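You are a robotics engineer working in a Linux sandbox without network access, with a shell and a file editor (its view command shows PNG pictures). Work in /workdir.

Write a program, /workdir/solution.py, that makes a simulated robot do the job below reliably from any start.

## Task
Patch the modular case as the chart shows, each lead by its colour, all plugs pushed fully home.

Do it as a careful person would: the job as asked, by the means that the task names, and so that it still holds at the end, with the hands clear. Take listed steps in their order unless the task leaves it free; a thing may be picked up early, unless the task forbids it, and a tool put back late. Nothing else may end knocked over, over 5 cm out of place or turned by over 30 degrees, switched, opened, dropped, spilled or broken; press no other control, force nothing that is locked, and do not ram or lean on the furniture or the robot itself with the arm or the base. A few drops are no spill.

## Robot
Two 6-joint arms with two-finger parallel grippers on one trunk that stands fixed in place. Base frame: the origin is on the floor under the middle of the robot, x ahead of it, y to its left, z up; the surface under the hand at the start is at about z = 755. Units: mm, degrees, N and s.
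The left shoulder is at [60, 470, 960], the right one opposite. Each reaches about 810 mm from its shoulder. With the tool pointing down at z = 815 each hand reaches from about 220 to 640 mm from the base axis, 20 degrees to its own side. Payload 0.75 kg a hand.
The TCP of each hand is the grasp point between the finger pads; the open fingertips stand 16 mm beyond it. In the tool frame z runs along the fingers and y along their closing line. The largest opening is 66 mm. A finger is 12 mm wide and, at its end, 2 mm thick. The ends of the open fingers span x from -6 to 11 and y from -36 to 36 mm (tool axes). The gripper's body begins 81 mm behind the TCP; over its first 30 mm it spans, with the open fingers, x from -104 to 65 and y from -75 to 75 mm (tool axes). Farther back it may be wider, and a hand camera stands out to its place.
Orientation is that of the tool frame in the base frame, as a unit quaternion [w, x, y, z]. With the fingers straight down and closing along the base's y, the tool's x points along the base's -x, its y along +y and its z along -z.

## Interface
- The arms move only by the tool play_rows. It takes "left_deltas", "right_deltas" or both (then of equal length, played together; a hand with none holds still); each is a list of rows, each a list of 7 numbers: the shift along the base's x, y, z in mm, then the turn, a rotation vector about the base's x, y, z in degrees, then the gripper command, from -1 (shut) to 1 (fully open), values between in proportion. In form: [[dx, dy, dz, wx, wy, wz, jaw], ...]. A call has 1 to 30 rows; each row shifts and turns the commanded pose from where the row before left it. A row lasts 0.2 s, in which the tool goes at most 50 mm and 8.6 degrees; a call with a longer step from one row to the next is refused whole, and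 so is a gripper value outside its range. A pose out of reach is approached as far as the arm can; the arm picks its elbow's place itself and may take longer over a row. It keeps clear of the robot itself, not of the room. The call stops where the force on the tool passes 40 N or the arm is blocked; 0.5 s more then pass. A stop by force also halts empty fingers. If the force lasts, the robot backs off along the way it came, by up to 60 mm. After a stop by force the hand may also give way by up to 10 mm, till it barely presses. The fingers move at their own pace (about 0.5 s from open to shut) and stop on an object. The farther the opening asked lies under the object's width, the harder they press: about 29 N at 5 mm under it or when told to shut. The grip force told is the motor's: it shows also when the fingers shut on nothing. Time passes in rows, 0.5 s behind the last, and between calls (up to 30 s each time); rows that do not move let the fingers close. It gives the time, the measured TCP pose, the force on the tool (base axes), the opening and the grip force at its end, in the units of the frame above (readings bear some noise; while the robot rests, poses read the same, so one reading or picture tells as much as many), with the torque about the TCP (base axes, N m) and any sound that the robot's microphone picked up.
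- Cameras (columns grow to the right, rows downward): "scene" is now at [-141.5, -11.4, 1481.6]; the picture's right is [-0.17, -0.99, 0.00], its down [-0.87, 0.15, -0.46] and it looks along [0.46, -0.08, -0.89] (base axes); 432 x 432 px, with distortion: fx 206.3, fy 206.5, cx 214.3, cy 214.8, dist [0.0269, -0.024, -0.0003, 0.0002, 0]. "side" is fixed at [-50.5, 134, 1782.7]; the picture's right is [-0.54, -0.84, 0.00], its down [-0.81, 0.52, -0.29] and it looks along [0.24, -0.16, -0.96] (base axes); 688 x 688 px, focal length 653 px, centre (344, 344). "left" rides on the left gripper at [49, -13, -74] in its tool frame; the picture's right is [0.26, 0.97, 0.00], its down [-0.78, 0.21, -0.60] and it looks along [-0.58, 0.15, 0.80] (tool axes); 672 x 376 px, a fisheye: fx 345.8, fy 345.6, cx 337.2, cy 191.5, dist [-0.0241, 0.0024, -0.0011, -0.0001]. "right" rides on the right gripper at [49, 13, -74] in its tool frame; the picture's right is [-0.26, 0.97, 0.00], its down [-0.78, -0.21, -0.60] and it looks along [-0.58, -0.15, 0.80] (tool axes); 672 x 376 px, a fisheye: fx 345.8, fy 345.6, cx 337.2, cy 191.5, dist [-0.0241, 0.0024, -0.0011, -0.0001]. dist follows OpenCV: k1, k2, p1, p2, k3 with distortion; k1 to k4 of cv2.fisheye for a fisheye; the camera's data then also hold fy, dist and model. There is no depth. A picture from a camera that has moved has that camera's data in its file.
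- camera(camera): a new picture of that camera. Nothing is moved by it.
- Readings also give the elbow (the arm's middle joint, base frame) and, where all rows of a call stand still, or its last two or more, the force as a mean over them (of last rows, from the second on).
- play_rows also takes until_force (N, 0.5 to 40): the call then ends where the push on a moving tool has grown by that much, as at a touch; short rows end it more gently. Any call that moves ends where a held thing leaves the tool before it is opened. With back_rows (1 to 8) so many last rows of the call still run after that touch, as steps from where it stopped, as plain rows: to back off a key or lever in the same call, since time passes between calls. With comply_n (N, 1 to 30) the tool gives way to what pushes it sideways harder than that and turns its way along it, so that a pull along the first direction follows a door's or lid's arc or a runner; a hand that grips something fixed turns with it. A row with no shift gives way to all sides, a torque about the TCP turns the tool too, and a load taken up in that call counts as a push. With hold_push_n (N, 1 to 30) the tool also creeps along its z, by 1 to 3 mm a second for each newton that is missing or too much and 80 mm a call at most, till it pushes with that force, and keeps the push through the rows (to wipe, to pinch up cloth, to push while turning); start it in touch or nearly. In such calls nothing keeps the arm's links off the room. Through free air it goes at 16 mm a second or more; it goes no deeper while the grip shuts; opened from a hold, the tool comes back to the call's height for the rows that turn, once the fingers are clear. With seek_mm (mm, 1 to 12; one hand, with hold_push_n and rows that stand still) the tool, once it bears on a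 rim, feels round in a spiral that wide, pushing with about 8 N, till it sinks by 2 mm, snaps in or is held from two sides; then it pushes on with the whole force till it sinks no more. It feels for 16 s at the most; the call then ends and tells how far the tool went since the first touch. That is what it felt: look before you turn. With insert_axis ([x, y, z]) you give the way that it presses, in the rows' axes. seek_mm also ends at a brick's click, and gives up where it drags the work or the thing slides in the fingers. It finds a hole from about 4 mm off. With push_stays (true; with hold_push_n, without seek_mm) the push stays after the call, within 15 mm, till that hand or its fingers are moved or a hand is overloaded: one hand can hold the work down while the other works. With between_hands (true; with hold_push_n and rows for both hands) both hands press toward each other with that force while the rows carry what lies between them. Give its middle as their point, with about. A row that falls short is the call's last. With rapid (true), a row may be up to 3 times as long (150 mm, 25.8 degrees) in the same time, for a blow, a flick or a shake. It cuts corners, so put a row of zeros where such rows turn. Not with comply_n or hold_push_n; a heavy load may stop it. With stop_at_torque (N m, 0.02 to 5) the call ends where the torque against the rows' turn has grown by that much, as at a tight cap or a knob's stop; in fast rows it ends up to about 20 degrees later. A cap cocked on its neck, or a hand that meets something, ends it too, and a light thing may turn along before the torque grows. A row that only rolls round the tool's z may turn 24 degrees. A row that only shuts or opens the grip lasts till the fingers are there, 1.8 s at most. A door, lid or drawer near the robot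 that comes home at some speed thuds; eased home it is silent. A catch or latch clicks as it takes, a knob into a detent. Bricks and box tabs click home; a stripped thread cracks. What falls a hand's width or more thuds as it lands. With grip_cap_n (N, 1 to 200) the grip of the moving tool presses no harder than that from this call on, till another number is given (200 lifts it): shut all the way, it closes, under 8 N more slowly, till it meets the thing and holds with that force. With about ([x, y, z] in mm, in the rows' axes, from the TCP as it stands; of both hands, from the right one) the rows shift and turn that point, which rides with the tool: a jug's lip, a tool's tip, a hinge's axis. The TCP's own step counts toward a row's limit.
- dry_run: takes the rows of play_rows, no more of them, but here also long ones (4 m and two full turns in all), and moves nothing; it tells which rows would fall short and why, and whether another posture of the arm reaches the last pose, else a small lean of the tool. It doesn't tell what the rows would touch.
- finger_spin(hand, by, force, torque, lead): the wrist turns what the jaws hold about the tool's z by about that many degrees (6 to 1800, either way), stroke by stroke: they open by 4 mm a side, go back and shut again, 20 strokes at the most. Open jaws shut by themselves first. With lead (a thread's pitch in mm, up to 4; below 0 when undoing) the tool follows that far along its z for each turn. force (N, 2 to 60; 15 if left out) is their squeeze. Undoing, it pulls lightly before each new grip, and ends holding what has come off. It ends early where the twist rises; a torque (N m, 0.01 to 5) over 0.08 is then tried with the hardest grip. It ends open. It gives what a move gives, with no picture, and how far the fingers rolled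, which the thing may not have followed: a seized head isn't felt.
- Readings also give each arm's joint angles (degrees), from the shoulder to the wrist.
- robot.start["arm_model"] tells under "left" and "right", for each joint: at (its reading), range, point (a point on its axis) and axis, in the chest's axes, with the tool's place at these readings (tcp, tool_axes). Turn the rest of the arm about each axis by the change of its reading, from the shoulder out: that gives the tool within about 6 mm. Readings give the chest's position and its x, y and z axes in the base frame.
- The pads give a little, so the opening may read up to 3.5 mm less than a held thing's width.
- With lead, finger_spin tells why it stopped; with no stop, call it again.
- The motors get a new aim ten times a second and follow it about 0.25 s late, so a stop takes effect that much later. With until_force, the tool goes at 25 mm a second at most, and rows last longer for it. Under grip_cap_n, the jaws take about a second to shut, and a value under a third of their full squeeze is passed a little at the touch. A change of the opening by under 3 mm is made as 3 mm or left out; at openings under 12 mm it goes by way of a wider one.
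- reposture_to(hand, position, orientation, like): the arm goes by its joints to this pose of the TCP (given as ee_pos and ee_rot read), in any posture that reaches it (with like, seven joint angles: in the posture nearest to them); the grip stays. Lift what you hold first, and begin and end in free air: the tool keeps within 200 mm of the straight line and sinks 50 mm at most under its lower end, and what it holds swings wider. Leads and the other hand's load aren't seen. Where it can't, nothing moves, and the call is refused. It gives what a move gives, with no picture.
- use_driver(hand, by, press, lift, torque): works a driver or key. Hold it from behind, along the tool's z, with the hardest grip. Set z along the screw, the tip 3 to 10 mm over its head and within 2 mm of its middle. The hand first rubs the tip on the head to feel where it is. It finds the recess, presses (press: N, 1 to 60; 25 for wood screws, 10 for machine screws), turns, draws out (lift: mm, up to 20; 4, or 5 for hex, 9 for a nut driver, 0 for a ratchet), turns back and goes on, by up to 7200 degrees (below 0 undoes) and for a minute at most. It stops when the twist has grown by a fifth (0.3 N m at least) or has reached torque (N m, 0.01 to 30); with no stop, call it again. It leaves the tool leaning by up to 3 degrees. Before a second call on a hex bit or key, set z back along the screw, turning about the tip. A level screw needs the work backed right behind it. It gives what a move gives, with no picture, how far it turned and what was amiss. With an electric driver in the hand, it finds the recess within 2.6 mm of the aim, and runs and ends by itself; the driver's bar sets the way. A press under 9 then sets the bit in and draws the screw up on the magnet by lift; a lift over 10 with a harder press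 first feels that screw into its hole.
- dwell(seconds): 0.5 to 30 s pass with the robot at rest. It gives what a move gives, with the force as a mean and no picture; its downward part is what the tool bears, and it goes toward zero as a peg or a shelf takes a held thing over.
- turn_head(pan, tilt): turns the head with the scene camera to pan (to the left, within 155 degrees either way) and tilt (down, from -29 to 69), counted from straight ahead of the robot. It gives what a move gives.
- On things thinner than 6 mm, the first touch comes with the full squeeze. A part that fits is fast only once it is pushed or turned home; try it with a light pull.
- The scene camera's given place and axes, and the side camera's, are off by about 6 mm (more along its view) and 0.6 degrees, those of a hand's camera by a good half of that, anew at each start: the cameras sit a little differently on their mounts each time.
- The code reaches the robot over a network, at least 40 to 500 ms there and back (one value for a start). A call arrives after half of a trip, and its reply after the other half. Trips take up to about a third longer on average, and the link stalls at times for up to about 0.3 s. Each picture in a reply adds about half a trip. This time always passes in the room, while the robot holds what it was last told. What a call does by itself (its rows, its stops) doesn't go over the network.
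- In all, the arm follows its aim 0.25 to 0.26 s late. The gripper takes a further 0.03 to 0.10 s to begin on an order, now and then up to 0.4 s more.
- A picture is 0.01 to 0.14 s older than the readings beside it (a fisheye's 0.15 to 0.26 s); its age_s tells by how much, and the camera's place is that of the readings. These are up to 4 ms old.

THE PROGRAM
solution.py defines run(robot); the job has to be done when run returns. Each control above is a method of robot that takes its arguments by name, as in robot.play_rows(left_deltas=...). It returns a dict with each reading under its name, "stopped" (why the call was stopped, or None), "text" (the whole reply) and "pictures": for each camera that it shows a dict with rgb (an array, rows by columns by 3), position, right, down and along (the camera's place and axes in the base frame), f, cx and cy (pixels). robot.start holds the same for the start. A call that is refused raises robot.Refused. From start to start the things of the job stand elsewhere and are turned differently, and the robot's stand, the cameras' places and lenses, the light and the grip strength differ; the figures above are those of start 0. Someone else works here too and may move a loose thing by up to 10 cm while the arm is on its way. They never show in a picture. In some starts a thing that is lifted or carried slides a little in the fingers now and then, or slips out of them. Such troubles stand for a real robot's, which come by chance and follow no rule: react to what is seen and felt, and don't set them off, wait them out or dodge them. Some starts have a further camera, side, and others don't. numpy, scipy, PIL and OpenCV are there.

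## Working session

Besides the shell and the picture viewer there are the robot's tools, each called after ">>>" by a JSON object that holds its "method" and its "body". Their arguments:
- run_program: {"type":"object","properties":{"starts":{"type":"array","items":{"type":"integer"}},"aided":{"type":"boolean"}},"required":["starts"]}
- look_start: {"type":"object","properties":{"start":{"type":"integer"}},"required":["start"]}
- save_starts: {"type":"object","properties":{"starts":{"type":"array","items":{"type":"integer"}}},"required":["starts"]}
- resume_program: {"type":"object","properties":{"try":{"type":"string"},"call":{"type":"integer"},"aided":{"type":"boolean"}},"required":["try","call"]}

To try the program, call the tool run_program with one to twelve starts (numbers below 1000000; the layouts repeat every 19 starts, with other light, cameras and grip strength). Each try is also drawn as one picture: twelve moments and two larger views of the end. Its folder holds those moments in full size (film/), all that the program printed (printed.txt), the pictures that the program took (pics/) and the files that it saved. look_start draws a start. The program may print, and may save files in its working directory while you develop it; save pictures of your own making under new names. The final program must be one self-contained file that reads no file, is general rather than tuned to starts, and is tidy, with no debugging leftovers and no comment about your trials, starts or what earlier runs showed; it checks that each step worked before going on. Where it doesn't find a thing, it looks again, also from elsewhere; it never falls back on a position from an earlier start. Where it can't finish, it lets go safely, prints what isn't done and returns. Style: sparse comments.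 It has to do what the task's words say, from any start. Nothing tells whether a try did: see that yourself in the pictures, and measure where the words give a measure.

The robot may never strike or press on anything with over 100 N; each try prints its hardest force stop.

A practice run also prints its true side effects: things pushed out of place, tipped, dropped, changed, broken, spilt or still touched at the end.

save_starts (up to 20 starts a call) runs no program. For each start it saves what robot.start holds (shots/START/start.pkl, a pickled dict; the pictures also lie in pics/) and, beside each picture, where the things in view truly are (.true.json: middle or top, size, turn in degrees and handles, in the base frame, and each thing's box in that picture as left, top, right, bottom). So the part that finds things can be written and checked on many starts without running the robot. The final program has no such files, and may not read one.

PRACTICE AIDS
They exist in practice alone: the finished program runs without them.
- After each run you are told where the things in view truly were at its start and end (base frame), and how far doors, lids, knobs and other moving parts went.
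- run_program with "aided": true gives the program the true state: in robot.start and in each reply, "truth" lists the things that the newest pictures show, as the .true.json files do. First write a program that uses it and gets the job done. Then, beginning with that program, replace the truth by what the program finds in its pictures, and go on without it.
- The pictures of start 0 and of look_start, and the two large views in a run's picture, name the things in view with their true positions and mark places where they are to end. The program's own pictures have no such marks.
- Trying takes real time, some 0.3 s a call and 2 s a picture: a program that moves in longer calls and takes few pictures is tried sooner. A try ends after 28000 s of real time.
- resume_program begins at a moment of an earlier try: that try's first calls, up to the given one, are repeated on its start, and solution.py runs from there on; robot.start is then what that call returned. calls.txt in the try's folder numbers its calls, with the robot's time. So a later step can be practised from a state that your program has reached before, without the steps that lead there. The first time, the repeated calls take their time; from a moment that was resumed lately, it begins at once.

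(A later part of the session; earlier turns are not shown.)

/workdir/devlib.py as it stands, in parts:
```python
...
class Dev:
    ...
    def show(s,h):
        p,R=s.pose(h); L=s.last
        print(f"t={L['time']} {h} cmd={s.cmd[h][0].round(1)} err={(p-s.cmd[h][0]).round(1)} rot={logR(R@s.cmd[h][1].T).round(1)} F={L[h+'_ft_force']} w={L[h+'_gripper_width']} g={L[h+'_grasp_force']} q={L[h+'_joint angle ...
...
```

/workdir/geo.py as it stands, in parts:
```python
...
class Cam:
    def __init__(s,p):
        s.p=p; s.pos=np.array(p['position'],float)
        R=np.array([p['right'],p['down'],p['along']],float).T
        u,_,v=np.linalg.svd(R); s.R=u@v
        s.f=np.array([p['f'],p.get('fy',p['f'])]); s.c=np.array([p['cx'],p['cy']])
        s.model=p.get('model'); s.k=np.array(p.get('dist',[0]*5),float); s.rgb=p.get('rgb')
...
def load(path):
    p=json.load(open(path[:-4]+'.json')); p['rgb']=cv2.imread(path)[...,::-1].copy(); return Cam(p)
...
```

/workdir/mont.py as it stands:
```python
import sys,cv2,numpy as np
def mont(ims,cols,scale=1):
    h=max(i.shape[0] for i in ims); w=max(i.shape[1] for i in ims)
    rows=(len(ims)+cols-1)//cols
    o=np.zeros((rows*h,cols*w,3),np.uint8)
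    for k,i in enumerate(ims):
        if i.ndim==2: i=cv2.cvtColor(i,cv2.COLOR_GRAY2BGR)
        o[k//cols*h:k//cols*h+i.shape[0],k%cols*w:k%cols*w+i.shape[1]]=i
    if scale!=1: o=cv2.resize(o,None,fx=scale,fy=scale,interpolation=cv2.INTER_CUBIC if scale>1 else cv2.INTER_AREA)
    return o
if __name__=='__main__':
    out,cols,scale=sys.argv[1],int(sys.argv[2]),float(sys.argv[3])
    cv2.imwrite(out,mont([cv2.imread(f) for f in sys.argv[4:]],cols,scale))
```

```bash
mkdir -p /workdir/src; cd /workdir; cat > src/a_base.py <<'E'
import itertools

import cv2
import numpy as np
from scipy.spatial.transform import Rotation

SIDES = ("left", "right")
UP = np.array([0.0, 0.0, 1.0])


def unit(v):
    v = np.asarray(v, float)
    return v / np.maximum(np.linalg.norm(v, axis=-1, keepdims=True), 1e-12)


def norm(v):
    return float(np.linalg.norm(v))


def turn(degrees):
    return Rotation.from_rotvec(np.radians(degrees)).as_matrix()


def turn_of(R):
    return np.degrees(Rotation.from_matrix(R).as_rotvec())


def angle(a, b):
    return float(np.degrees(np.arccos(np.clip(unit(a) @ unit(b), -1, 1))))


def pose(R, p):
    T = np.eye(4)
    u, _, v = np.linalg.svd(R)
    T[:3, :3], T[:3, 3] = u @ v, p
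    return T


def inv(T):
    return pose(T[:3, :3].T, -T[:3, :3].T @ T[:3, 3])


def apply(T, points):
    return np.asarray(points, float) @ T[:3, :3].T + T[:3, 3]


def nudged(T, step):
    """T shifted by step[:3] and turned about its own origin by step[3:]."""
    return pose(turn(step[3:]) @ T[:3, :3], T[:3, 3] + step[:3])


def gap(T, origin):
    return np.r_[T[:3, 3] - origin[:3, 3], turn_of(T[:3, :3] @ origin[:3, :3].T)]


def solve(residual, x, steps, rounds=8):
    """Gauss-Newton; residual(x) gives (values, robust scale of each, 0 for none)."""
    x = np.array(x, float)
    for _ in range(rounds):
        r, scale = residual(x)
        J = np.stack([(residual(x + d)[0] - r) / d.sum() for d in np.diag(steps)], 1)
        w = 1 / (1 + (r * scale) ** 2)
        move = np.linalg.solve((J.T * w) @ J + 1e-9 * np.eye(len(x)), (J.T * w) @ r)
        x -= move
        if np.all(np.abs(move) < steps):
            break
    return x


class View:
    """A picture with its lens and its pose T (x right, y down, z ahead)."""

    def __init__(self, shot):
        self.rgb = np.ascontiguousarray(shot["rgb"][..., :3])
        self.T = pose(np.array([shot["right"], shot["down"], shot["along"]]).T, shot["position"])
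        self.f = np.array([shot["f"], shot.get("fy", shot["f"])])
        self.c = np.array([shot["cx"], shot["cy"]])
        self.fisheye = shot.get("model") == "fisheye"
        k = list(shot.get("dist", [0] * 5))
        self.k = k[:4] if self.fisheye else [k[0], k[1], k[4], 0]

    @property
    def eye(self):
        return self.T[:3, 3]

    def _stretch(self, t):
        t2, k = t * t, self.k
        return 1 + t2 * (k[0] + t2 * (k[1] + t2 * (k[2] + t2 * k[3])))

    def project(self, points, T=None):
        T = self.T if T is None else T
        X = (points - T[:3, 3]) @ T[:3, :3]
        r = np.maximum(np.hypot(X[..., 0], X[..., 1]), 1e-9)
        t = np.minimum(np.arctan2(r, X[..., 2]), 1.5 if self.fisheye else 1.05)
        t = t if self.fisheye else np.tan(t)
        return X[..., :2] * (t * self._stretch(t) / r)[..., None] * self.f + self.c

    def rays(self, pixels):
        m = (np.asarray(pixels, float) - self.c) / self.f
        t = d = np.maximum(np.linalg.norm(m, axis=-1, keepdims=True), 1e-9)
        for _ in range(6):
            t = d / self._stretch(t)
        t = t if self.fisheye else np.arctan(t)
        return np.concatenate([m * np.sin(t) / d, np.cos(t)], -1) @ self.T[:3, :3].T

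    def inside(self, pixels, margin=2):
        size = np.array(self.rgb.shape[1::-1])
        return np.all((pixels >= margin) & (pixels <= size - 1 - margin), -1)

    def sample(self, pixels, image=None):
        image = self.rgb if image is None else image
        uv = np.asarray(pixels, np.float32)
        flat = uv.reshape(-1, uv.shape[-2], 2)
        out = cv2.remap(image, flat, None, cv2.INTER_LINEAR, borderMode=cv2.BORDER_REPLICATE)
        return out.reshape(uv.shape[:-1] + image.shape[2:])


class Sheet:
    """A raster on the plane z = 0 of a frame: rows run along -x, columns along -y."""

    def __init__(self, T, x_range, y_range, step):
        self.T, self.step = T, step
        self.corner = np.array([x_range[1], y_range[1]], float)
        self.shape = (int((x_range[1] - x_range[0]) / step) + 1, int((y_range[1] - y_range[0]) / step) + 1)

    def world(self, cells):
        xy = self.corner - np.asarray(cells, float) * self.step
        return apply(self.T, np.concatenate([xy, np.zeros_like(xy[..., :1])], -1))

    def cell(self, xy):
        return (self.corner - np.asarray(xy, float)[..., :2]) / self.step

    def render(self, view, image=None):
        """The view laid onto the sheet, and where the view covers it."""
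        rows, cols = (np.arange(n // 4 + 2) * 4 + 1.5 - 4 for n in np.add(self.shape, 4))
        uv = view.project(self.world(np.stack(np.meshgrid(rows, cols, indexing="ij"), -1)))
        uv = cv2.resize(uv.astype(np.float32), None, fx=4, fy=4)[4:4 + self.shape[0], 4:4 + self.shape[1]]
        return view.sample(uv, image), view.inside(uv)


def peaks(score, floor, apart, most):
    """Sub-pixel local maxima of a score map as (row, column, value), best first."""
    top = (score >= cv2.dilate(score, np.ones((apart, apart), np.uint8))) & (score > floor)
    top[[0, -1]] = top[:, [0, -1]] = False
    r, c = np.nonzero(top)
    order = np.argsort(-score[r, c])[:most]
    r, c = r[order], c[order]
    s = score[r, c]
    dr = (score[r + 1, c] - score[r - 1, c]) / (2 * (2 * s - score[r + 1, c] - score[r - 1, c]) + 1e-9)
    dc = (score[r, c + 1] - score[r, c - 1]) / (2 * (2 * s - score[r, c + 1] - score[r, c - 1]) + 1e-9)
    return np.stack([r + dr, c + dc, s], 1)


def fit_view(view, points, pixels, slack=(15.0, 4.0), noise=0.5):
    """The view's pose that best shows the points at the pixels, and the misses."""
    prior = np.repeat(slack, 3)
    scale = np.r_[np.full(2 * len(points), 0.4), np.zeros(6)]
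    x = np.zeros(6)
    for sigma in (8 * noise, noise):
        def residual(x):
            miss = view.project(points, nudged(view.T, x)) - pixels
            return np.r_[miss.ravel() / sigma, x / prior], scale
        x = solve(residual, x, np.full(6, 0.01))
    T = nudged(view.T, x)
    return T, np.linalg.norm(view.project(points, T) - pixels, axis=1)
E
cat > src/b_panel.py <<'E'


# The case's frame: origin mid-panel between the jack rows, x to the back, y to the left.
JACKS = {(row, col): np.array([42.0 * row - 21, 140 - 40.0 * col, 0]) for row in (0, 1) for col in range(8)}
PANEL_X, PANEL_Y, CASE_HEIGHT = (-45.0, 77.0), 175.0, 50.0


def ring_template(step):
    n = int(round(10 / step))
    r = np.hypot(*np.mgrid[-n:n + 1, -n:n + 1]) * step
    shade = np.interp(r, [3.0, 3.9, 4.8, 7.3, 8.3], [0.05, 0.5, 0.2, 0.2, 1.0])
    return cv2.GaussianBlur(shade.astype(np.float32), (0, 0), 0.5 / step)


def grey(rgb):
    return cv2.cvtColor(rgb, cv2.COLOR_RGB2GRAY).astype(np.float32)


def find_rings(view, sheet, floor):
    rgb, seen = sheet.render(view)
    ring = ring_template(sheet.step)
    half = len(ring) // 2
    score = cv2.matchTemplate(grey(rgb), ring, cv2.TM_CCOEFF_NORMED)
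    score *= cv2.erode(seen.astype(np.uint8), np.ones_like(ring, np.uint8))[half:-half, half:-half]
    found = peaks(score, floor, half, 60)
    return sheet.world(found[:, :2] + half), found[:, 2]


def find_jack_grid(view, height):
    """The frame of the case as this view shows it, or None; both end columns must show."""
    sheet = Sheet(pose(np.eye(3), [0, 0, height]), (150, 700), (-550, 550), 1.0)
    rings = find_rings(view, sheet, 0.6)[0][:, :2]
    model = np.array(list(JACKS.values()))[:, :2]
    best = (0, None)
    for a, b in itertools.permutations(rings, 2):
        across = a - b
        if not 33 < norm(across) < 48 or across[1] < 25:
            continue
        M = np.array([[across[1], -across[0]], across]) / 40
        for start in model:
            guess = (model - start) @ M + a
            for reach, limit in ((60, 7), (130, 6), (400, 5), (400, 3.5)):
                d = np.linalg.norm(guess[:, None] - rings, axis=2)
                hit = (d.min(1) < limit) & (np.linalg.norm(model - start, axis=1) < reach)
                if hit.sum() < 4 or np.ptp(model[hit, 0]) == 0:
                    break
                terms = np.c_[np.ones(16), model, model[:, 1:] * model][:, :3 if hit.sum() < 8 else 5]
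                guess = terms @ np.linalg.lstsq(terms[hit], rings[d.argmin(1)[hit]], rcond=None)[0]
            else:
                if hit.sum() > best[0] and np.ptp(model[hit, 1]) == 280:
                    best = (hit.sum(), guess)
            if best[0] == 16:
                break
        if best[0] >= 14:
            break
    if best[0] < 11:
        return None
    left = unit(model[:, 1] @ best[1])
    return pose(turn(UP * np.degrees(np.arctan2(-left[0], left[1]))), [*best[1].mean(0), height])


class Panel:
    """The case's front panel, used as a target from which cameras take their true pose."""

    def __init__(self, T):
        self.T = T
        self.sheet = Sheet(T, (-85, 115), (-210, 210), 0.5)
        self.patches = []

    def jack(self, key):
        return apply(self.T, JACKS[key])

    def settle_on_rings(self, view):
        jacks = apply(self.T, np.array(list(JACKS.values())))
        for limit in (14, 4, 2):
            rings = find_rings(view, self.sheet, 0.55)[0]
            if len(rings) < 8:
                return False
            d = np.linalg.norm(jacks[:, None] - rings, axis=2)
            hit = d.min(1) < limit
            if hit.sum() < 8:
                return False
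            view.T, miss = fit_view(view, jacks[hit], view.project(rings[d.argmin(1)[hit]]))
        return np.median(miss) < 0.8

    def learn(self, views):
        """Keeps, of each jack, label and title, the crispest look that two views agree on."""
        images = [(grey(rgb), seen) for rgb, seen in (self.sheet.render(v) for v in views)]
        spots = [(p[:2], (10, 10)) for p in JACKS.values()]
        spots += [(p[:2] - [15.5, dy], (6.5, 11)) for p in JACKS.values() for dy in (-8.5, 8.5)]
        spots += [(np.array([70.0, JACKS[0, col][1]]), (7, 16)) for col in range(8)]
        self.patches = []
        for xy, size in spots:
            (r, c), (dr, dc) = np.round(self.sheet.cell(xy)).astype(int), np.divide(size, 0.5).astype(int)
            box = np.s_[r - dr:r + dr + 1, c - dc:c + dc + 1]
            cuts = [im[box] for im, seen in images if seen[box].all() and np.median(im[box]) > 60]
            pairs = [(cv2.matchTemplate(a, b, cv2.TM_CCOEFF_NORMED)[0, 0], a, b)
                     for a, b in itertools.combinations(cuts, 2)]
            pairs = [(s * min(a.std(), b.std()) ** 0.3, (a + b) / 2) for s, a, b in pairs if s > 0.75]
            if pairs:
                self.patches.append(((r, c), max(pairs, key=lambda e: e[0])[1]))
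        return len(self.patches)

    def _matches(self, view, reach, most):
        rgb, seen = self.sheet.render(view)
        image, found = grey(rgb) * seen, []
        n = int(reach / self.sheet.step)
        for index, ((r, c), patch) in enumerate(self.patches):
            dr, dc = np.array(patch.shape) // 2
            r0, c0 = max(r - dr - n, 0), max(c - dc - n, 0)
            score = cv2.matchTemplate(image[r0:r + dr + n + 1, c0:c + dc + n + 1], patch, cv2.TM_CCOEFF_NORMED)
            found += [(index, r, c, r0 + dr + pr, c0 + dc + pc, s) for pr, pc, s in peaks(score, 0.62, 9, most)]
        return np.array(found).reshape(-1, 6)

    def _refit(self, view, found):
        view.T, miss = fit_view(view, self.sheet.world(found[:, 1:3]), view.project(self.sheet.world(found[:, 3:5])))
        return miss

    def locate(self, view, reach=28):
        """Corrects the view's pose by the panel; gives the number of patches that agree (0: not found)."""
        prior = view.T
        found = self._matches(view, reach, 3)
        if len(found) >= 6:
            shift = found[:, 3:5] - found[:, 1:3]
            apart = np.linalg.norm(found[:, None, 1:3] - found[:, 1:3], axis=2)
            differ = np.linalg.norm(shift[:, None] - shift, axis=2) / (4 + 0.08 * apart)
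            votes = np.maximum(1 - differ ** 2, 0) * (found[:, 5] - 0.5)
            found = found[differ[votes.sum(1).argmax()] < 1]
            for reach in (5, 2):
                if len(found) < 6:
                    break
                self._refit(view, found)
                found = self._matches(view, reach, 1)
            else:
                if len(found) >= 6:
                    agree = self._refit(view, found) < 1.5
                    if agree.sum() >= 7 and np.ptp(found[agree, 1]) > 25 and np.ptp(found[agree, 2]) > 100:
                        return int(agree.sum())
        view.T = prior
        return 0
E
cat > tl.py <<'E'
import glob,pickle,json,time,sys,os
for f in sorted(glob.glob('/workdir/src/[a-y]_*.py')): exec(compile(open(f).read(),f,'exec'))
from mont import mont
np.set_printoptions(precision=2,suppress=True,linewidth=200)
def loadv(path):
    p=json.load(open(path[:-4]+'.json')); p['rgb']=cv2.imread(path)[...,::-1].copy(); return View(p)
def save(path,rgb): cv2.imwrite(path,np.ascontiguousarray(rgb[...,::-1]) if rgb.ndim==3 else rgb)
def quatR(q): return Rotation.from_quat([q[1],q[2],q[3],q[0]]).as_matrix()
OFF={0:(0,0),1:(50,-50),2:(50,50),3:(50,0),4:(50,-100),5:(100,50),6:(100,50),7:(0,-150),8:(-50,-100),9:(0,0),10:(150,0),11:(150,0),12:(100,50),13:(50,-50),14:(-50,-50),15:(50,50),16:(0,-50),17:(50,-100),18:(0,0)}
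E
cat > t1.py <<'E'
from tl import *
for s in range(19):
    o=[]
    for c in('left','right','side'):
        t=time.time();T=find_jack_grid(loadv(f'shots/{s}/pics/000_{c}.png'),805)
        o.append('%s %.2fs'%(None if T is None else (np.r_[T[:2,3]-OFF[s],turn_of(T[:3,:3])[2]].round(1)),time.time()-t))
    print(s,o)
P=Panel(pose(np.eye(3),[307,-50,805]))
vs=[loadv(f) for f in sorted(glob.glob('runs/002_start0/pics/0*right.png'))]
ok=[v for v in vs if P.settle_on_rings(v)]
print(len(vs),len(ok),P.learn(ok))
L=pickle.load(open('runs/003_start0/log.pkl','rb'))
rows=[]
for h in SIDES:
  for e in L:
    if e[1]!=h: continue
    v=View(e[4]); T0=v.T.copy(); t=time.time(); n=P.locate(v)
    Tt=pose(quatR(e[3][h+'_ee_rot']),e[3][h+'_ee_pos'])
    M=inv(Tt)@T0
    print(h,n,'%.2f'%(time.time()-t),gap(v.T,T0),'tcp',gap(v.T@inv(M),Tt)[:3],np.array(e[3][h+'_joint angles'])[[0,1,3,4,5,6]],M[:3,3])
E
python3 t1.py
```

```text
0 ['None 0.07s', '[311.5 -56.9   1.3] 0.04s', '[311.5 -56.1  -0.2] 0.05s']
1 ['None 0.07s', '[320.  -41.6  -0.1] 0.04s', '[299.8 -36.6  -0.4] 0.05s']
2 ['[322.8 -40.5   1.7] 0.07s', '[311.2 -46.5   2.7] 0.04s', '[300.2 -45.6   0.3] 0.05s']
3 ['[305.2 -56.9  -1. ] 0.07s', '[298.7 -45.8   0.1] 0.06s', '[311.  -40.6   0.1] 0.07s']
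4 ['None 0.06s', '[317.3 -59.8   0. ] 0.05s', 'None 0.08s']
5 ['[325.  -24.9  -1.5] 0.04s', '[287.6 -41.2   2.3] 0.04s', '[306.  -53.8   0. ] 0.04s']
6 ['None 0.05s', '[298.8 -51.3   2.4] 0.04s', '[295.4 -51.6   1.2] 0.08s']
7 ['None 0.06s', 'None 0.04s', '[301.4 -55.2   0.1] 0.05s']
8 ['None 0.05s', 'None 0.05s', '[309.8 -44.5  -0.2] 0.05s']
9 ['None 0.06s', 'None 0.04s', '[304.3 -45.2   2.5] 0.06s']
10 ['None 0.06s', 'None 0.06s', '[291.  -57.9   3.1] 0.04s']
11 ['None 0.06s', '[295.7 -68.6   0.2] 0.07s', '[306.7 -48.7   0.1] 0.05s']
12 ['[300.2 -62.    2.7] 0.04s', '[286.3 -55.3  -5.9] 0.08s', '[299.5 -48.   -0.3] 0.04s']
13 ['[302.4 -63.6   5.5] 0.04s', 'None 0.04s', 'None 0.07s']
14 ['None 0.05s', 'None 0.04s', '[313.3 -46.1  -0.1] 0.04s']
15 ['None 0.06s', 'None 0.06s', '[290.6 -98.1   0.9] 0.07s']
16 ['None 0.04s', 'None 0.05s', '[296.6 -36.3  -0.3] 0.04s']
17 ['None 0.05s', 'None 0.04s', '[292.2 -49.6   2.8] 0.04s']
18 ['None 0.05s', 'None 0.05s', '[300.2 -38.6  -1.1] 0.04s']
10 10 56
left 0 0.03 [0. 0. 0. 0. 0. 0.] tcp [-0.  0. -0.] [ 53.4   2.2 120.   -2.5  32.6   6.2] [ 48.86 -13.19 -73.23]
left 26 0.08 [ 1.07 -1.04  1.46 -2.75  2.23  5.71] tcp [3.55 2.45 1.29] [ 53.6   2.3 104.4  -1.9  51.    6. ] [ 48.34 -13.07 -73.26]
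left 15 0.10 [-0.28 -0.82  0.77 -2.99  1.4   5.88] tcp [-1.74  3.32 -0.96] [ 66.5   2.3 106.1 -16.4  62.2  61.3] [ 48.19 -12.86 -73.35]
left 0 0.03 [0. 0. 0. 0. 0. 0.] tcp [-0.  0.  0.] [ 56.4   7.3 106.5 -12.4  57.4  55.3] [ 48.58 -13.47 -73.12]
left 33 0.09 [ 1.41 -0.45 -0.54 -2.02  1.06  6.13] tcp [ 1.68  3.15 -1.07] [ 54.4   7.4 100.9  -3.3  66.1  25.7] [ 48.46 -13.37 -73.47]
left 19 0.09 [ 1.42 -1.78 -0.69 -1.68  1.11  5.97] tcp [ 3.22  1.18 -0.73] [51.5  9.1 92.   0.2 73.7  4.9] [ 48.63 -13.17 -73.33]
left 33 0.10 [ 1.08 -0.04 -0.44 -1.86  1.03  6.18] tcp [-0.16  3.51 -1.41] [ 55.9  10.8 101.2  -2.1  64.6  41.7] [ 48.57 -13.06 -73.62]
left 0 0.03 [0. 0. 0. 0. 0. 0.] tcp [0. 0. 0.] [ 53.8   2.7 109.4 -12.2  63.4  65.5] [ 48.75 -12.97 -73.4 ]
left 0 0.03 [0. 0. 0. 0. 0. 0.] tcp [ 0. -0.  0.] [ 53.3   6.5 101.2  -7.2  66.6  52.9] [ 48.23 -13.2  -73.21]
left 0 0.03 [0. 0. 0. 0. 0. 0.] tcp [0. 0. 0.] [ 59.5   3.3 122.4 -43.6  45.8  89.7] [ 48.52 -12.74 -73.69]
left 7 0.10 [-10.72  -6.52  -0.42  -0.01  -1.62   6.1 ] tcp [-10.9   -1.21   0.99] [55.4  9.2 93.2 -2.  76.4 61. ] [ 48.49 -13.26 -73.37]
left 27 0.10 [ 1.7  -1.8   1.51 -2.74  2.37  5.81] tcp [4.24 1.83 1.22] [ 55.3   1.7 108.7  -2.6  46.9   7.7] [ 48.57 -13.28 -73.45]
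right 0 0.06 [0. 0. 0. 0. 0. 0.] tcp [-0.  0. -0.] [ 61.1  -1.4 114.1 -26.7  45.5  53.1] [ 49.07  11.69 -73.93]
right 45 0.09 [-3.63  5.75  1.32  0.47  0.34 -1.54] tcp [-4.11  4.64  0.93] [ 64.5   5.6 101.6  -8.2  67.5  58.8] [ 48.95  12.07 -74.16]
right 37 0.09 [-6.93  5.19  1.41  0.48  0.65 -1.69] tcp [-6.81  3.72  0.89] [ 64.4   2.4 101.9 -11.2  60.8  37.3] [ 49.29  11.71 -74.21]
right 29 0.09 [-5.98  4.67  2.26  0.49  0.45 -1.71] tcp [-5.58  3.86  2.16] [ 57.4   2.  102.   -0.3  71.   11.4] [ 49.52  11.9  -74.16]
right 0 0.03 [0. 0. 0. 0. 0. 0.] tcp [ 0. -0.  0.] [ 62.3  -0.2 110.9 -29.   60.3  79.4] [ 49.07  11.89 -74.23]
right 40 0.09 [-2.39  6.4   1.77  0.22  0.13 -1.69] tcp [-2.85  5.52  1.64] [55.6  5.2 97.7  5.9 81.3 50.7] [ 49.09  11.92 -74.13]
right 49 0.09 [-3.09  6.42  2.55  0.37  0.31 -1.77] tcp [-3.59  5.59  2.3 ] [49.6  6.1 94.3  3.9 83.5 37.2] [ 49.06  11.93 -74.12]
right 28 0.09 [-6.68  4.06  1.64  0.53  0.6  -1.72] tcp [-6.28  3.17  1.46] [ 57.3   1.8 101.   -0.9  68.2  10.9] [ 49.31  12.06 -74.17]
right 0 0.03 [0. 0. 0. 0. 0. 0.] tcp [ 0. -0. -0.] [ 64.7   3.7 100.5 -22.7  67.9  74.5] [ 49.18  11.99 -74.16]
right 21 0.09 [-7.25  2.97  1.99  0.87  0.62 -1.53] tcp [-6.57  1.95  1.97] [ 49.9  -8.3 116.   -2.9  46.6   8. ] [ 49.01  11.83 -74.12]
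right 0 0.03 [0. 0. 0. 0. 0. 0.] tcp [-0. -0.  0.] [ 66.1   0.2 105.  -23.8  69.2  80.6] [ 49.18  11.95 -74.09]
right 28 0.09 [-4.9   4.63  1.47  0.26  0.23 -1.79] tcp [-4.68  3.82  1.4 ] [56.6 18.5 90.6  2.9 77.3 15.3] [ 49.11  11.84 -74.38]
```

```bash
cd /workdir; cat > src/c_arm.py <<'E'


JOINTS = [0, 1, 3, 4, 5, 6]
DOWN = np.diag([-1.0, 1.0, -1.0])
FULL_OPENING = 66.0


def facing(azimuth, tilt=0.0):
    """Tool axes with the fingers leaning toward an azimuth and the camera trailing."""
    return turn([0, 0, azimuth]) @ turn([0, -tilt, 0]) @ DOWN


class Chain:
    def __init__(self, start, side):
        model = start["arm_model"][side]
        chest = pose(np.array(start["chest axes"]).T, start["chest position"])
        self.rest = np.array(model["at"])[JOINTS]
        self.limits = np.array(model["range"])[JOINTS]
        self.points = apply(chest, np.array(model["point"])[JOINTS])
        self.axes = unit(np.array(model["axis"])[JOINTS] @ chest[:3, :3].T)
        self.tool = chest @ pose(np.array(model["tool_axes"]).T, model["tcp"])

    def forward(self, q, jacobian=False):
        R, t, points, axes = np.eye(3), np.zeros(3), [], []
        for r, point, axis in zip(turn(self.axes * (q - self.rest)[:, None]), self.points, self.axes):
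            points.append(R @ point + t)
            axes.append(R @ axis)
            t = t + R @ (point - r @ point)
            R = R @ r
        T = np.eye(4)
        T[:3, :3], T[:3, 3] = R @ self.tool[:3, :3], R @ self.tool[:3, 3] + t
        if not jacobian:
            return T
        axes = np.array(axes)
        return T, np.vstack([np.radians(np.cross(axes, T[:3, 3] - points).T), axes.T])

    def inverse(self, T, q):
        q, weight = np.array(q, float), np.repeat([1.0, 3.0], 3)
        for _ in range(30):
            now, J = self.forward(q, True)
            error, J = gap(T, now) * weight, J * weight[:, None]
            if np.abs(error).max() < 0.02:
                break
            step = np.linalg.solve(J.T @ J + 0.02 * np.eye(6), J.T @ error)
            q += step * min(1, 25 / np.abs(step).max())
        return q
E
cat > dev2.py <<'E'
import pickle,time
np.set_printoptions(precision=1,suppress=True,linewidth=200)
class Arm:
    def __init__(s,rig,side):
        s.rig,s.side=rig,side; s.chain=Chain(rig.robot.start,side); s.band=np.array([.25,1.0,.55,.35,.35,.3])
        s.read(rig.robot.start); s.aim=s.q.copy(); s.delta=np.zeros(6); s.mount=None
        s.opening=rig.robot.start[side+'_gripper_width'] if rig.robot.start[side+'_grasp_force']<3 else 0
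    def read(s,L):
        w,x,y,z=L[s.side+'_ee_rot']
        s.Tr=pose(Rotation.from_quat([x,y,z,w]).as_matrix(),L[s.side+'_ee_pos'])
        s.q=s.chain.inverse(s.Tr,np.array(L[s.side+'_joint angles'])[JOINTS])
        s.F=np.array(L[s.side+'_ft_force']); s.width=L[s.side+'_gripper_width']; s.grip=L[s.side+'_grasp_force']
    @property
    def T(s): return s.chain.forward(s.q+s.delta)
    def plan(s,goal,n):
        T0=s.T; g=gap(goal,T0); q=s.q+s.delta; aims=[]; aim=s.aim.copy(); s.dir=np.zeros(6); at=s.q.copy()
        for i in range(1,n+1):
            q=s.chain.inverse(nudged(T0,g*i/n),q); want=q-s.delta
            mv=np.abs(want-at)>.04
            s.dir=np.where(mv,np.sign(want-at),s.dir); at=np.where(mv,want,at)
            aim=np.where(mv,want+s.band*s.dir,aim); aims.append(aim)
        return aims
    def rows(s,aims):
        P=[s.chain.forward(a) for a in [s.aim]+aims]
        return [[*map(float,gap(b,a)),float(s.opening/33-1)] for a,b in zip(P,P[1:])]
class Rig:
    def __init__(s,robot):
        s.robot=robot; s.last=robot.start; s.arms={h:Arm(s,h) for h in SIDES}; s.log=[]; s.panel=None
    def go(s,goals,step=30,spin=6,hold=0,free=True,show=True,**kw):
        n=1
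        for h,T in goals.items():
            g=gap(T,s.arms[h].T); n=max(n,int(np.ceil(norm(g[:3])/step)),int(np.ceil(norm(g[3:])/spin)))
        aims={h:s.arms[h].plan(T,n) for h,T in goals.items()}
        for h in aims: aims[h]+=[aims[h][-1]]*hold
        q0={h:s.arms[h].q.copy() for h in goals}
        s.play(aims,**kw)
        for h in goals:
            a=s.arms[h]
            if free: a.aim=np.where(np.abs(a.q-q0[h])>.4,a.q+a.band*a.dir,np.clip(a.aim,a.q-a.band,a.q+a.band))
            if show: print(f"t={s.last['time']} {h} at {a.T[:3,3]} miss={gap(a.T,goals[h])} F={a.F} w={a.width} g={a.grip} q={a.q}")
    def play(s,aims,**kw):
        rows={h:s.arms[h].rows(aims[h]) for h in aims}
        n=len(next(iter(rows.values())))
        for k in range(0,n,30):
            s.last=s.robot.play_rows(**{h+'_deltas':r[k:k+30] for h,r in rows.items()},**kw)
            extra=[l for l in s.last['text'].split('\n') if not l.startswith(('time','left_','right_','chest','head','left joints','right joints'))]
            if extra: print('   >>',extra)
            if s.last['stopped']: break
        for a in s.arms.values(): a.read(s.last)
        for h in aims: s.arms[h].aim=s.arms[h].q.copy() if s.last['stopped'] else aims[h][-1]
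    def jaw(s,h,opening,**kw):
        a=s.arms[h]; a.opening=opening; s.play({h:[a.aim]*3},**kw); print('jaw',h,a.width,a.grip)
    def look(s,c,name='',loc=True):
        L=s.robot.camera(camera=c); p=L['pictures'][c]; v=View(p); n=0
        if c in SIDES:
            a=s.arms[c]; a.mount=inv(a.Tr)@v.T; v.T=a.T@a.mount
            if s.panel and s.panel.patches and loc:
                n=s.panel.locate(v)
                if n>=12: a.delta=a.chain.inverse(v.T@inv(a.mount),a.q+a.delta)-a.q
                print('look',c,name,n,a.delta,a.T[:3,3])
        s.truth=L.get('truth')
        s.log.append(dict(name=name,cam=c,shot=p,T=v.T,n=n,truth=s.truth,last={k:w for k,w in s.last.items() if k not in('pictures','truth')},arms={h:dict(T=a.T,q=a.q,aim=a.aim,delta=a.delta,mount=a.mount) for h,a in s.arms.items()}))
        return v
    def dump(s): pickle.dump(s.log,open('log.pkl','wb'))
    def survey(s,off):
        s.panel=Panel(pose(np.eye(3),[307+off[0],-50+off[1],805])); vs=[]
        s.go({'left':pose(facing(0),[300+off[0],250+off[1],1000]),'right':pose(facing(20,-5),[290+off[0],-60+off[1],970])})
        for y in(-60,-130,-10):
            s.go({'right':pose(facing(20,-5),[290+off[0],y+off[1],950])})
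            v=s.look('right')
            if s.panel.settle_on_rings(v): vs.append(v)
        print('learn',len(vs),s.panel.learn(vs))
    def tr(s,name):
        for t in s.truth or []:
            if t['name'].startswith(name): print('   T',{k:v for k,v in t.items() if k in('name','centre','tilt','foot_top_z','corners')})
E
cat > mk.sh <<'E'
#!/bin/bash
cat src/[a-y]_*.py "$@" > solution.py
E
cat > e3.py <<'E'
def run(robot):
    r=Rig(robot)
    try: main(r)
    finally: r.dump()
def main(r):
    r.survey((0,0)); R=r.arms['right']; Lf=r.arms['left']
    r.go({'right':pose(facing(0),[330,-250,900]),'left':pose(facing(-90,35),[300,-60,930])}); r.look('right'); r.look('left')
    R.opening=30
    # cable right behind the blue plug
    p=np.array([324.5,-345,800.])
    r.go({'right':pose(facing(-95),p)}); r.go({'right':pose(facing(-95),p)}); r.look('right','above'); r.look('left')
    r.go({'right':pose(facing(-95),p-[0,0,22])},step=10); r.look('right')
    r.go({'right':pose(facing(-95),p-[0,0,34])},step=3,free=False)
    r.jaw('right',0); r.look('right','held'); r.look('left'); r.tr('blue')
    r.go({'right':pose(facing(-95),p+[0,0,20])},step=10); r.look('right'); r.look('left'); r.tr('blue')
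    r.go({'right':pose(facing(-95),p+[0,40,90])},step=15); r.look('right'); r.look('left'); r.tr('blue')
    r.go({'right':pose(facing(-30),[328,-230,910])},step=15); r.look('right'); r.look('left'); r.look('side'); r.tr('blue')
E
./mk.sh dev2.py e3.py
```

```text
(no output)
```

>>> {"method": "run_program", "body": {"starts": [0], "aided": true}}

```text
start 0: the program ran to its end; ended at 25 s after 30 calls; force stops 1, the hardest at 64 N; side effects: mod blue a is still touched; mod blue lead is still touched; picture: runs/004_start0/film.png
truly, at the start (base frame, mm): red modular lead middle [273.0, 301.0, 758.0]; red modular plug middle [271.0, 194.0, 762.0], turned 57.0 degrees; red modular plug middle [307.0, 199.0, 762.0], turned -180.0 degrees; white modular lead middle [267.0, -413.0, 758.0]; white modular plug middle [254.0, -306.0, 762.0], turned 143.0 degrees; white modular plug middle [290.0, -308.0, 762.0], turned 36.0 degrees; green modular lead middle [360.0, 297.0, 758.0]; green modular plug middle [342.0, 190.0, 762.0], turned 11.0 degrees; green modular plug middle [378.0, 190.0, 762.0], turned 167.0 degrees; blue modular lead middle [336.0, -408.0, 758.0]; blue modular plug middle [328.0, -301.0, 762.0], turned 159.0 degrees; blue modular plug middle [364.0, -304.0, 762.0], turned 50.0 degrees; orange modular lead middle [434.0, 315.0, 758.0]; orange modular plug middle [416.0, 209.0, 762.0], turned 12.0 degrees; orange modular plug middle [452.0, 208.0, 762.0], turned 173.0 degrees; purple modular lead middle [434.0, -417.0, 758.0]
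truly, at the end (base frame, mm): red modular lead middle [273.0, 301.0, 758.0]; red modular plug middle [271.0, 194.0, 762.0], turned 57.0 degrees; red modular plug middle [307.0, 199.0, 762.0], turned -180.0 degrees; white modular lead middle [267.0, -413.0, 758.0]; white modular plug middle [254.0, -306.0, 762.0], turned 143.0 degrees; white modular plug middle [290.0, -308.0, 762.0], turned 36.0 degrees; green modular lead middle [360.0, 297.0, 758.0]; green modular plug middle [342.0, 190.0, 762.0], turned 11.0 degrees; green modular plug middle [378.0, 190.0, 762.0], turned 167.0 degrees; blue modular lead middle [360.0, -302.0, 843.0]; blue modular plug middle [288.0, -208.0, 898.0], turned -50.0 degrees; blue modular plug middle [394.0, -231.0, 763.0], turned 176.0 degrees; orange modular lead middle [434.0, 315.0, 758.0]; orange modular plug middle [416.0, 209.0, 762.0], turned 12.0 degrees; orange modular plug middle [452.0, 208.0, 762.0], turned 173.0 degrees; purple modular lead middle [434.0, -417.0, 758.0]
408.0, 758.0], 'corners': [[323.0, -333.0, 762.0], [316.0, -464.0, 757.0], [343.0, -468.0, 757.0], [361.0, -337.0, 762.0]]}
   T {'name': 'blue modular plug', 'centre': [327.0, -300.0, 762.0], 'tilt': 90, 'foot_top_z': [755.0, 769.0]}
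   T {'name': 'blue modular plug', 'centre': [364.0, -304.0, 762.0], 'tilt': 90, 'foot_top_z': [755.0, 769.0]}
   >> ['stops so far: 1, the hardest at 64 N']
t=19.9 right at [ 323.8 -345.7  818.4] miss=[-0.7 -0.7 -1.6 -0.3  0.5  0.1] F=[-1.7  0.5 -8.8] w=2.0 g=28.8 q=[ 25.3   8.1 132.   -0.   40.4 120.2]
look right  0 [0. 0. 0. 0. 0. 0.] [ 323.8 -345.7  818.4]
look left  15 [-0.7  0.5 -1.   1.7 -0.3  4.9] [300.3 -63.9 922.4]
   T {'name': 'blue modular lead', 'centre': [332.0, -406.0, 774.0], 'corners': [[325.0, -334.0, 809.0], [310.0, -461.0, 768.0], [332.0, -465.0, 759.0], [363.0, -337.0, 762.0]]}
   T {'name': 'blue modular plug', 'centre': [328.0, -301.0, 807.0], 'tilt': 87, 'foot_top_z': [798.0, 816.0]}
   T {'name': 'blue modular plug', 'centre': [367.0, -305.0, 762.0], 'tilt': 90, 'foot_top_z': [753.0, 771.0]}
   >> ['stops so far: 1, the hardest at 64 N']
t=22.0 right at [ 324.7 -302.6  888.7] miss=[ 0.2  2.4 -1.3  0.2 -0.   0.4] F=[ 0.1 -0.2 -7.9] w=2.0 g=28.5 q=[ 32.2   1.2 123.4   0.2  55.3 126.7]
look right  0 [0. 0. 0. 0. 0. 0.] [ 324.7 -302.6  888.7]
look left  15 [-0.7  0.5 -1.   1.7 -0.3  4.9] [300.3 -63.8 922.4]
   T {'name': 'blue modular lead', 'centre': [320.0, -367.0, 823.0], 'corners': [[325.0, -290.0, 880.0], [290.0, -414.0, 830.0], [302.0, -421.0, 815.0], [366.0, -317.0, 767.0]]}
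   T {'name': 'blue modular plug', 'centre': [328.0, -257.0, 878.0], 'tilt': 88, 'foot_top_z': [869.0, 887.0]}
   T {'name': 'blue modular plug', 'centre': [378.0, -286.0, 763.0], 'tilt': 82, 'foot_top_z': [748.0, 777.0]}
   >> ['stops so far: 1, the hardest at 64 N']
t=25.1 right at [ 327.9 -231.8  908.2] miss=[-0.1 -1.8 -1.8 -0.   0.8  0.1] F=[-8.1 -7.2 -1.8] w=1.9 g=29.0 q=[ 41.3   7.2 111.1   0.7  62.4  70.9]
look right  0 [0. 0. 0. 0. 0. 0.] [ 327.9 -231.8  908.2]
look left  15 [-0.6  0.5 -0.9  1.7 -0.3  5. ] [300.1 -63.8 922.4]
   T {'name': 'blue modular lead', 'centre': [360.0, -302.0, 843.0], 'corners': [[390.0, -264.0, 767.0], [317.0, -224.0, 899.0], [360.0, -355.0, 853.0], [368.0, -349.0, 833.0]]}
   T {'name': 'blue modular plug', 'centre': [288.0, -208.0, 898.0], 'tilt': 88, 'foot_top_z': [890.0, 906.0]}
   T {'name': 'blue modular plug', 'centre': [394.0, -231.0, 763.0], 'tilt': 82, 'foot_top_z': [748.0, 777.0]}
```

```bash
cd /workdir; head -32 runs/004_start0/printed.txt | cut -c1-220; cat > sh.py <<'E'
import sys,pickle,cv2,numpy as np
from mont import mont
L=pickle.load(open(f'runs/{sys.argv[1]}/log.pkl','rb'))
idx=eval(sys.argv[2]); cols=int(sys.argv[3]) if len(sys.argv)>3 else 3; sc=float(sys.argv[4]) if len(sys.argv)>4 else 1
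ims=[]
for i in idx:
    if i>=len(L): continue
    e=L[i]; im=e['shot']['rgb'][...,::-1].copy()
    if e['cam'] in('left','right'): im=cv2.rotate(im,cv2.ROTATE_180)
    else: im=cv2.resize(im,(376,376),interpolation=cv2.INTER_AREA) if len(sys.argv)<=5 else im
    cv2.putText(im,f"{i} {e['cam']} {e['name']}",(5,15),0,.5,(0,255,255),1); ims.append(im)
cv2.imwrite('v/a.png',mont(ims,cols,sc)); print(len(L))
E
python3 sh.py 004_start0 "[5,6,7,8,10,11,12,13,14,15,16]"
```

```text
t=1.4 left at [ 299.7  251.4 1001.9] miss=[-0.3  1.4  1.9 -0.2 -0.1 -0.2] F=[ 7.7 -9.6  3.3] w=66.0 g=0.0 q=[ 42.3  -5.6 107.6   0.1  77.7  42. ]
t=1.4 right at [289.7 -61.9 968.8] miss=[-0.3 -1.9 -1.2 -0.   0.5 -0.2] F=[1.2 2.5 4.3] w=66.0 g=0.1 q=[59.1 25.9 70.9  3.6 87.3 38.9]
t=2.2 right at [289.9 -59.9 949.5] miss=[-0.1  0.1 -0.5 -0.5 -0.2  0.5] F=[2.8 1.2 4.8] w=66.0 g=0.1 q=[59.6 27.  72.9  2.8 84.3 38.6]
t=3.5 right at [ 290.6 -129.5  949.6] miss=[ 0.6  0.5 -0.4  0.4  0.3 -0.2] F=[ 8.5 12.4  1.2] w=66.0 g=0.0 q=[54.3 15.5 90.9  3.4 77.7 33.6]
t=5.0 right at [285.7 -12.1 946.5] miss=[-4.3 -2.1 -3.5 -0.1  0.2  0.2] F=[ -9.  -16.   -4.1] w=66.0 g=0.1 q=[62.4 36.1 58.1  3.6 89.7 42. ]
learn 3 42
t=9.0 right at [ 330.5 -250.3  906. ] miss=[ 0.5 -0.3  6.  -0.1 -0.7  0.5] F=[ 9.8  9.2 -1.4] w=66.0 g=0.1 q=[ 39.4   5.1 114.4  -0.6  60.1  39.2]
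t=9.0 left at [295.2 -58.1 918.3] miss=[ -4.8   1.9 -11.7   1.1   1.5  -0.4] F=[-8.5 14.3 -1.5] w=66.0 g=0.1 q=[ 60.   29.7  81.1  26.3  42.7 -45.2]
look right  8 [0. 0. 0. 0. 0. 0.] [ 330.5 -250.3  906. ]
look left  15 [-0.6  0.5 -0.9  1.6 -0.4  4.9] [301.4 -61.8 921.6]
t=13.1 right at [ 322.3 -343.6  802.4] miss=[-2.2  1.4  2.4 -1.   0.2 -0.9] F=[2.1 1.7 4. ] w=30.0 g=0.0 q=[ 26.3  10.8 132.7  -1.2  37.1 123.1]
t=14.0 right at [ 323.9 -345.3  799.6] miss=[-0.6 -0.3 -0.4 -0.5 -0.3  0.4] F=[1.7 1.7 5.1] w=30.0 g=0.1 q=[ 25.7  11.1 133.1  -0.9  35.7 121. ]
look right above 0 [0. 0. 0. 0. 0. 0.] [ 323.9 -345.3  799.6]
look left  15 [-0.7  0.6 -1.   1.7 -0.3  4.9] [301.1 -63.1 922.2]
t=15.5 right at [ 324.7 -346.   779.5] miss=[ 0.2 -1.   1.5  0.1  0.1  0.1] F=[3.  1.2 5.1] w=30.0 g=0.0 q=[ 25.   14.9 133.4   0.3  31.7 119.7]
look right  0 [0. 0. 0. 0. 0. 0.] [ 324.7 -346.   779.5]
t=17.2 right at [ 324.9 -345.2  770.9] miss=[ 0.4 -0.2  4.9  0.1 -0.2  0.1] F=[-2.  -3.9 37.1] w=31.0 g=3.0 q=[ 25.2  16.5 133.6  -0.   29.6 120.2]
   >> ['stops so far: 1, the hardest at 64 N', 'stopped in row 1 (right hand): the force on the tool passed its limit at 64 N (the readings are from after the stop); the commanded pose is now the measured one']
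jaw right 24.4 0.0
look right held 0 [0. 0. 0. 0. 0. 0.] [ 322.2 -344.9  771.4]
look left  15 [-0.7  0.5 -1.   1.7 -0.2  4.9] [300.5 -63.8 922.3]
   T {'name': 'blue modular lead', 'centre': [335.0, -408.0, 758.0], 'corners': [[323.0, -333.0, 762.0], [316.0, -464.0, 757.0], [343.0, -468.0, 757.0], [361.0, -337.0, 762.0]]}
   T {'name': 'blue modular plug', 'centre': [327.0, -300.0, 762.0], 'tilt': 90, 'foot_top_z': [755.0, 769.0]}
   T {'name': 'blue modular plug', 'centre': [364.0, -304.0, 762.0], 'tilt': 90, 'foot_top_z': [755.0, 769.0]}
   >> ['stops so far: 1, the hardest at 64 N']
t=19.9 right at [ 323.8 -345.7  818.4] miss=[-0.7 -0.7 -1.6 -0.3  0.5  0.1] F=[-1.7  0.5 -8.8] w=2.0 g=28.8 q=[ 25.3   8.1 132.   -0.   40.4 120.2]
look right  0 [0. 0. 0. 0. 0. 0.] [ 323.8 -345.7  818.4]
look left  15 [-0.7  0.5 -1.   1.7 -0.3  4.9] [300.3 -63.9 922.4]
   T {'name': 'blue modular lead', 'centre': [332.0, -406.0, 774.0], 'corners': [[325.0, -334.0, 809.0], [310.0, -461.0, 768.0], [332.0, -465.0, 759.0], [363.0, -337.0, 762.0]]}
   T {'name': 'blue modular plug', 'centre': [328.0, -301.0, 807.0], 'tilt': 87, 'foot_top_z': [798.0, 816.0]}
   T {'name': 'blue modular plug', 'centre': [367.0, -305.0, 762.0], 'tilt': 90, 'foot_top_z': [753.0, 771.0]}
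   >> ['stops so far: 1, the hardest at 64 N']
17
```

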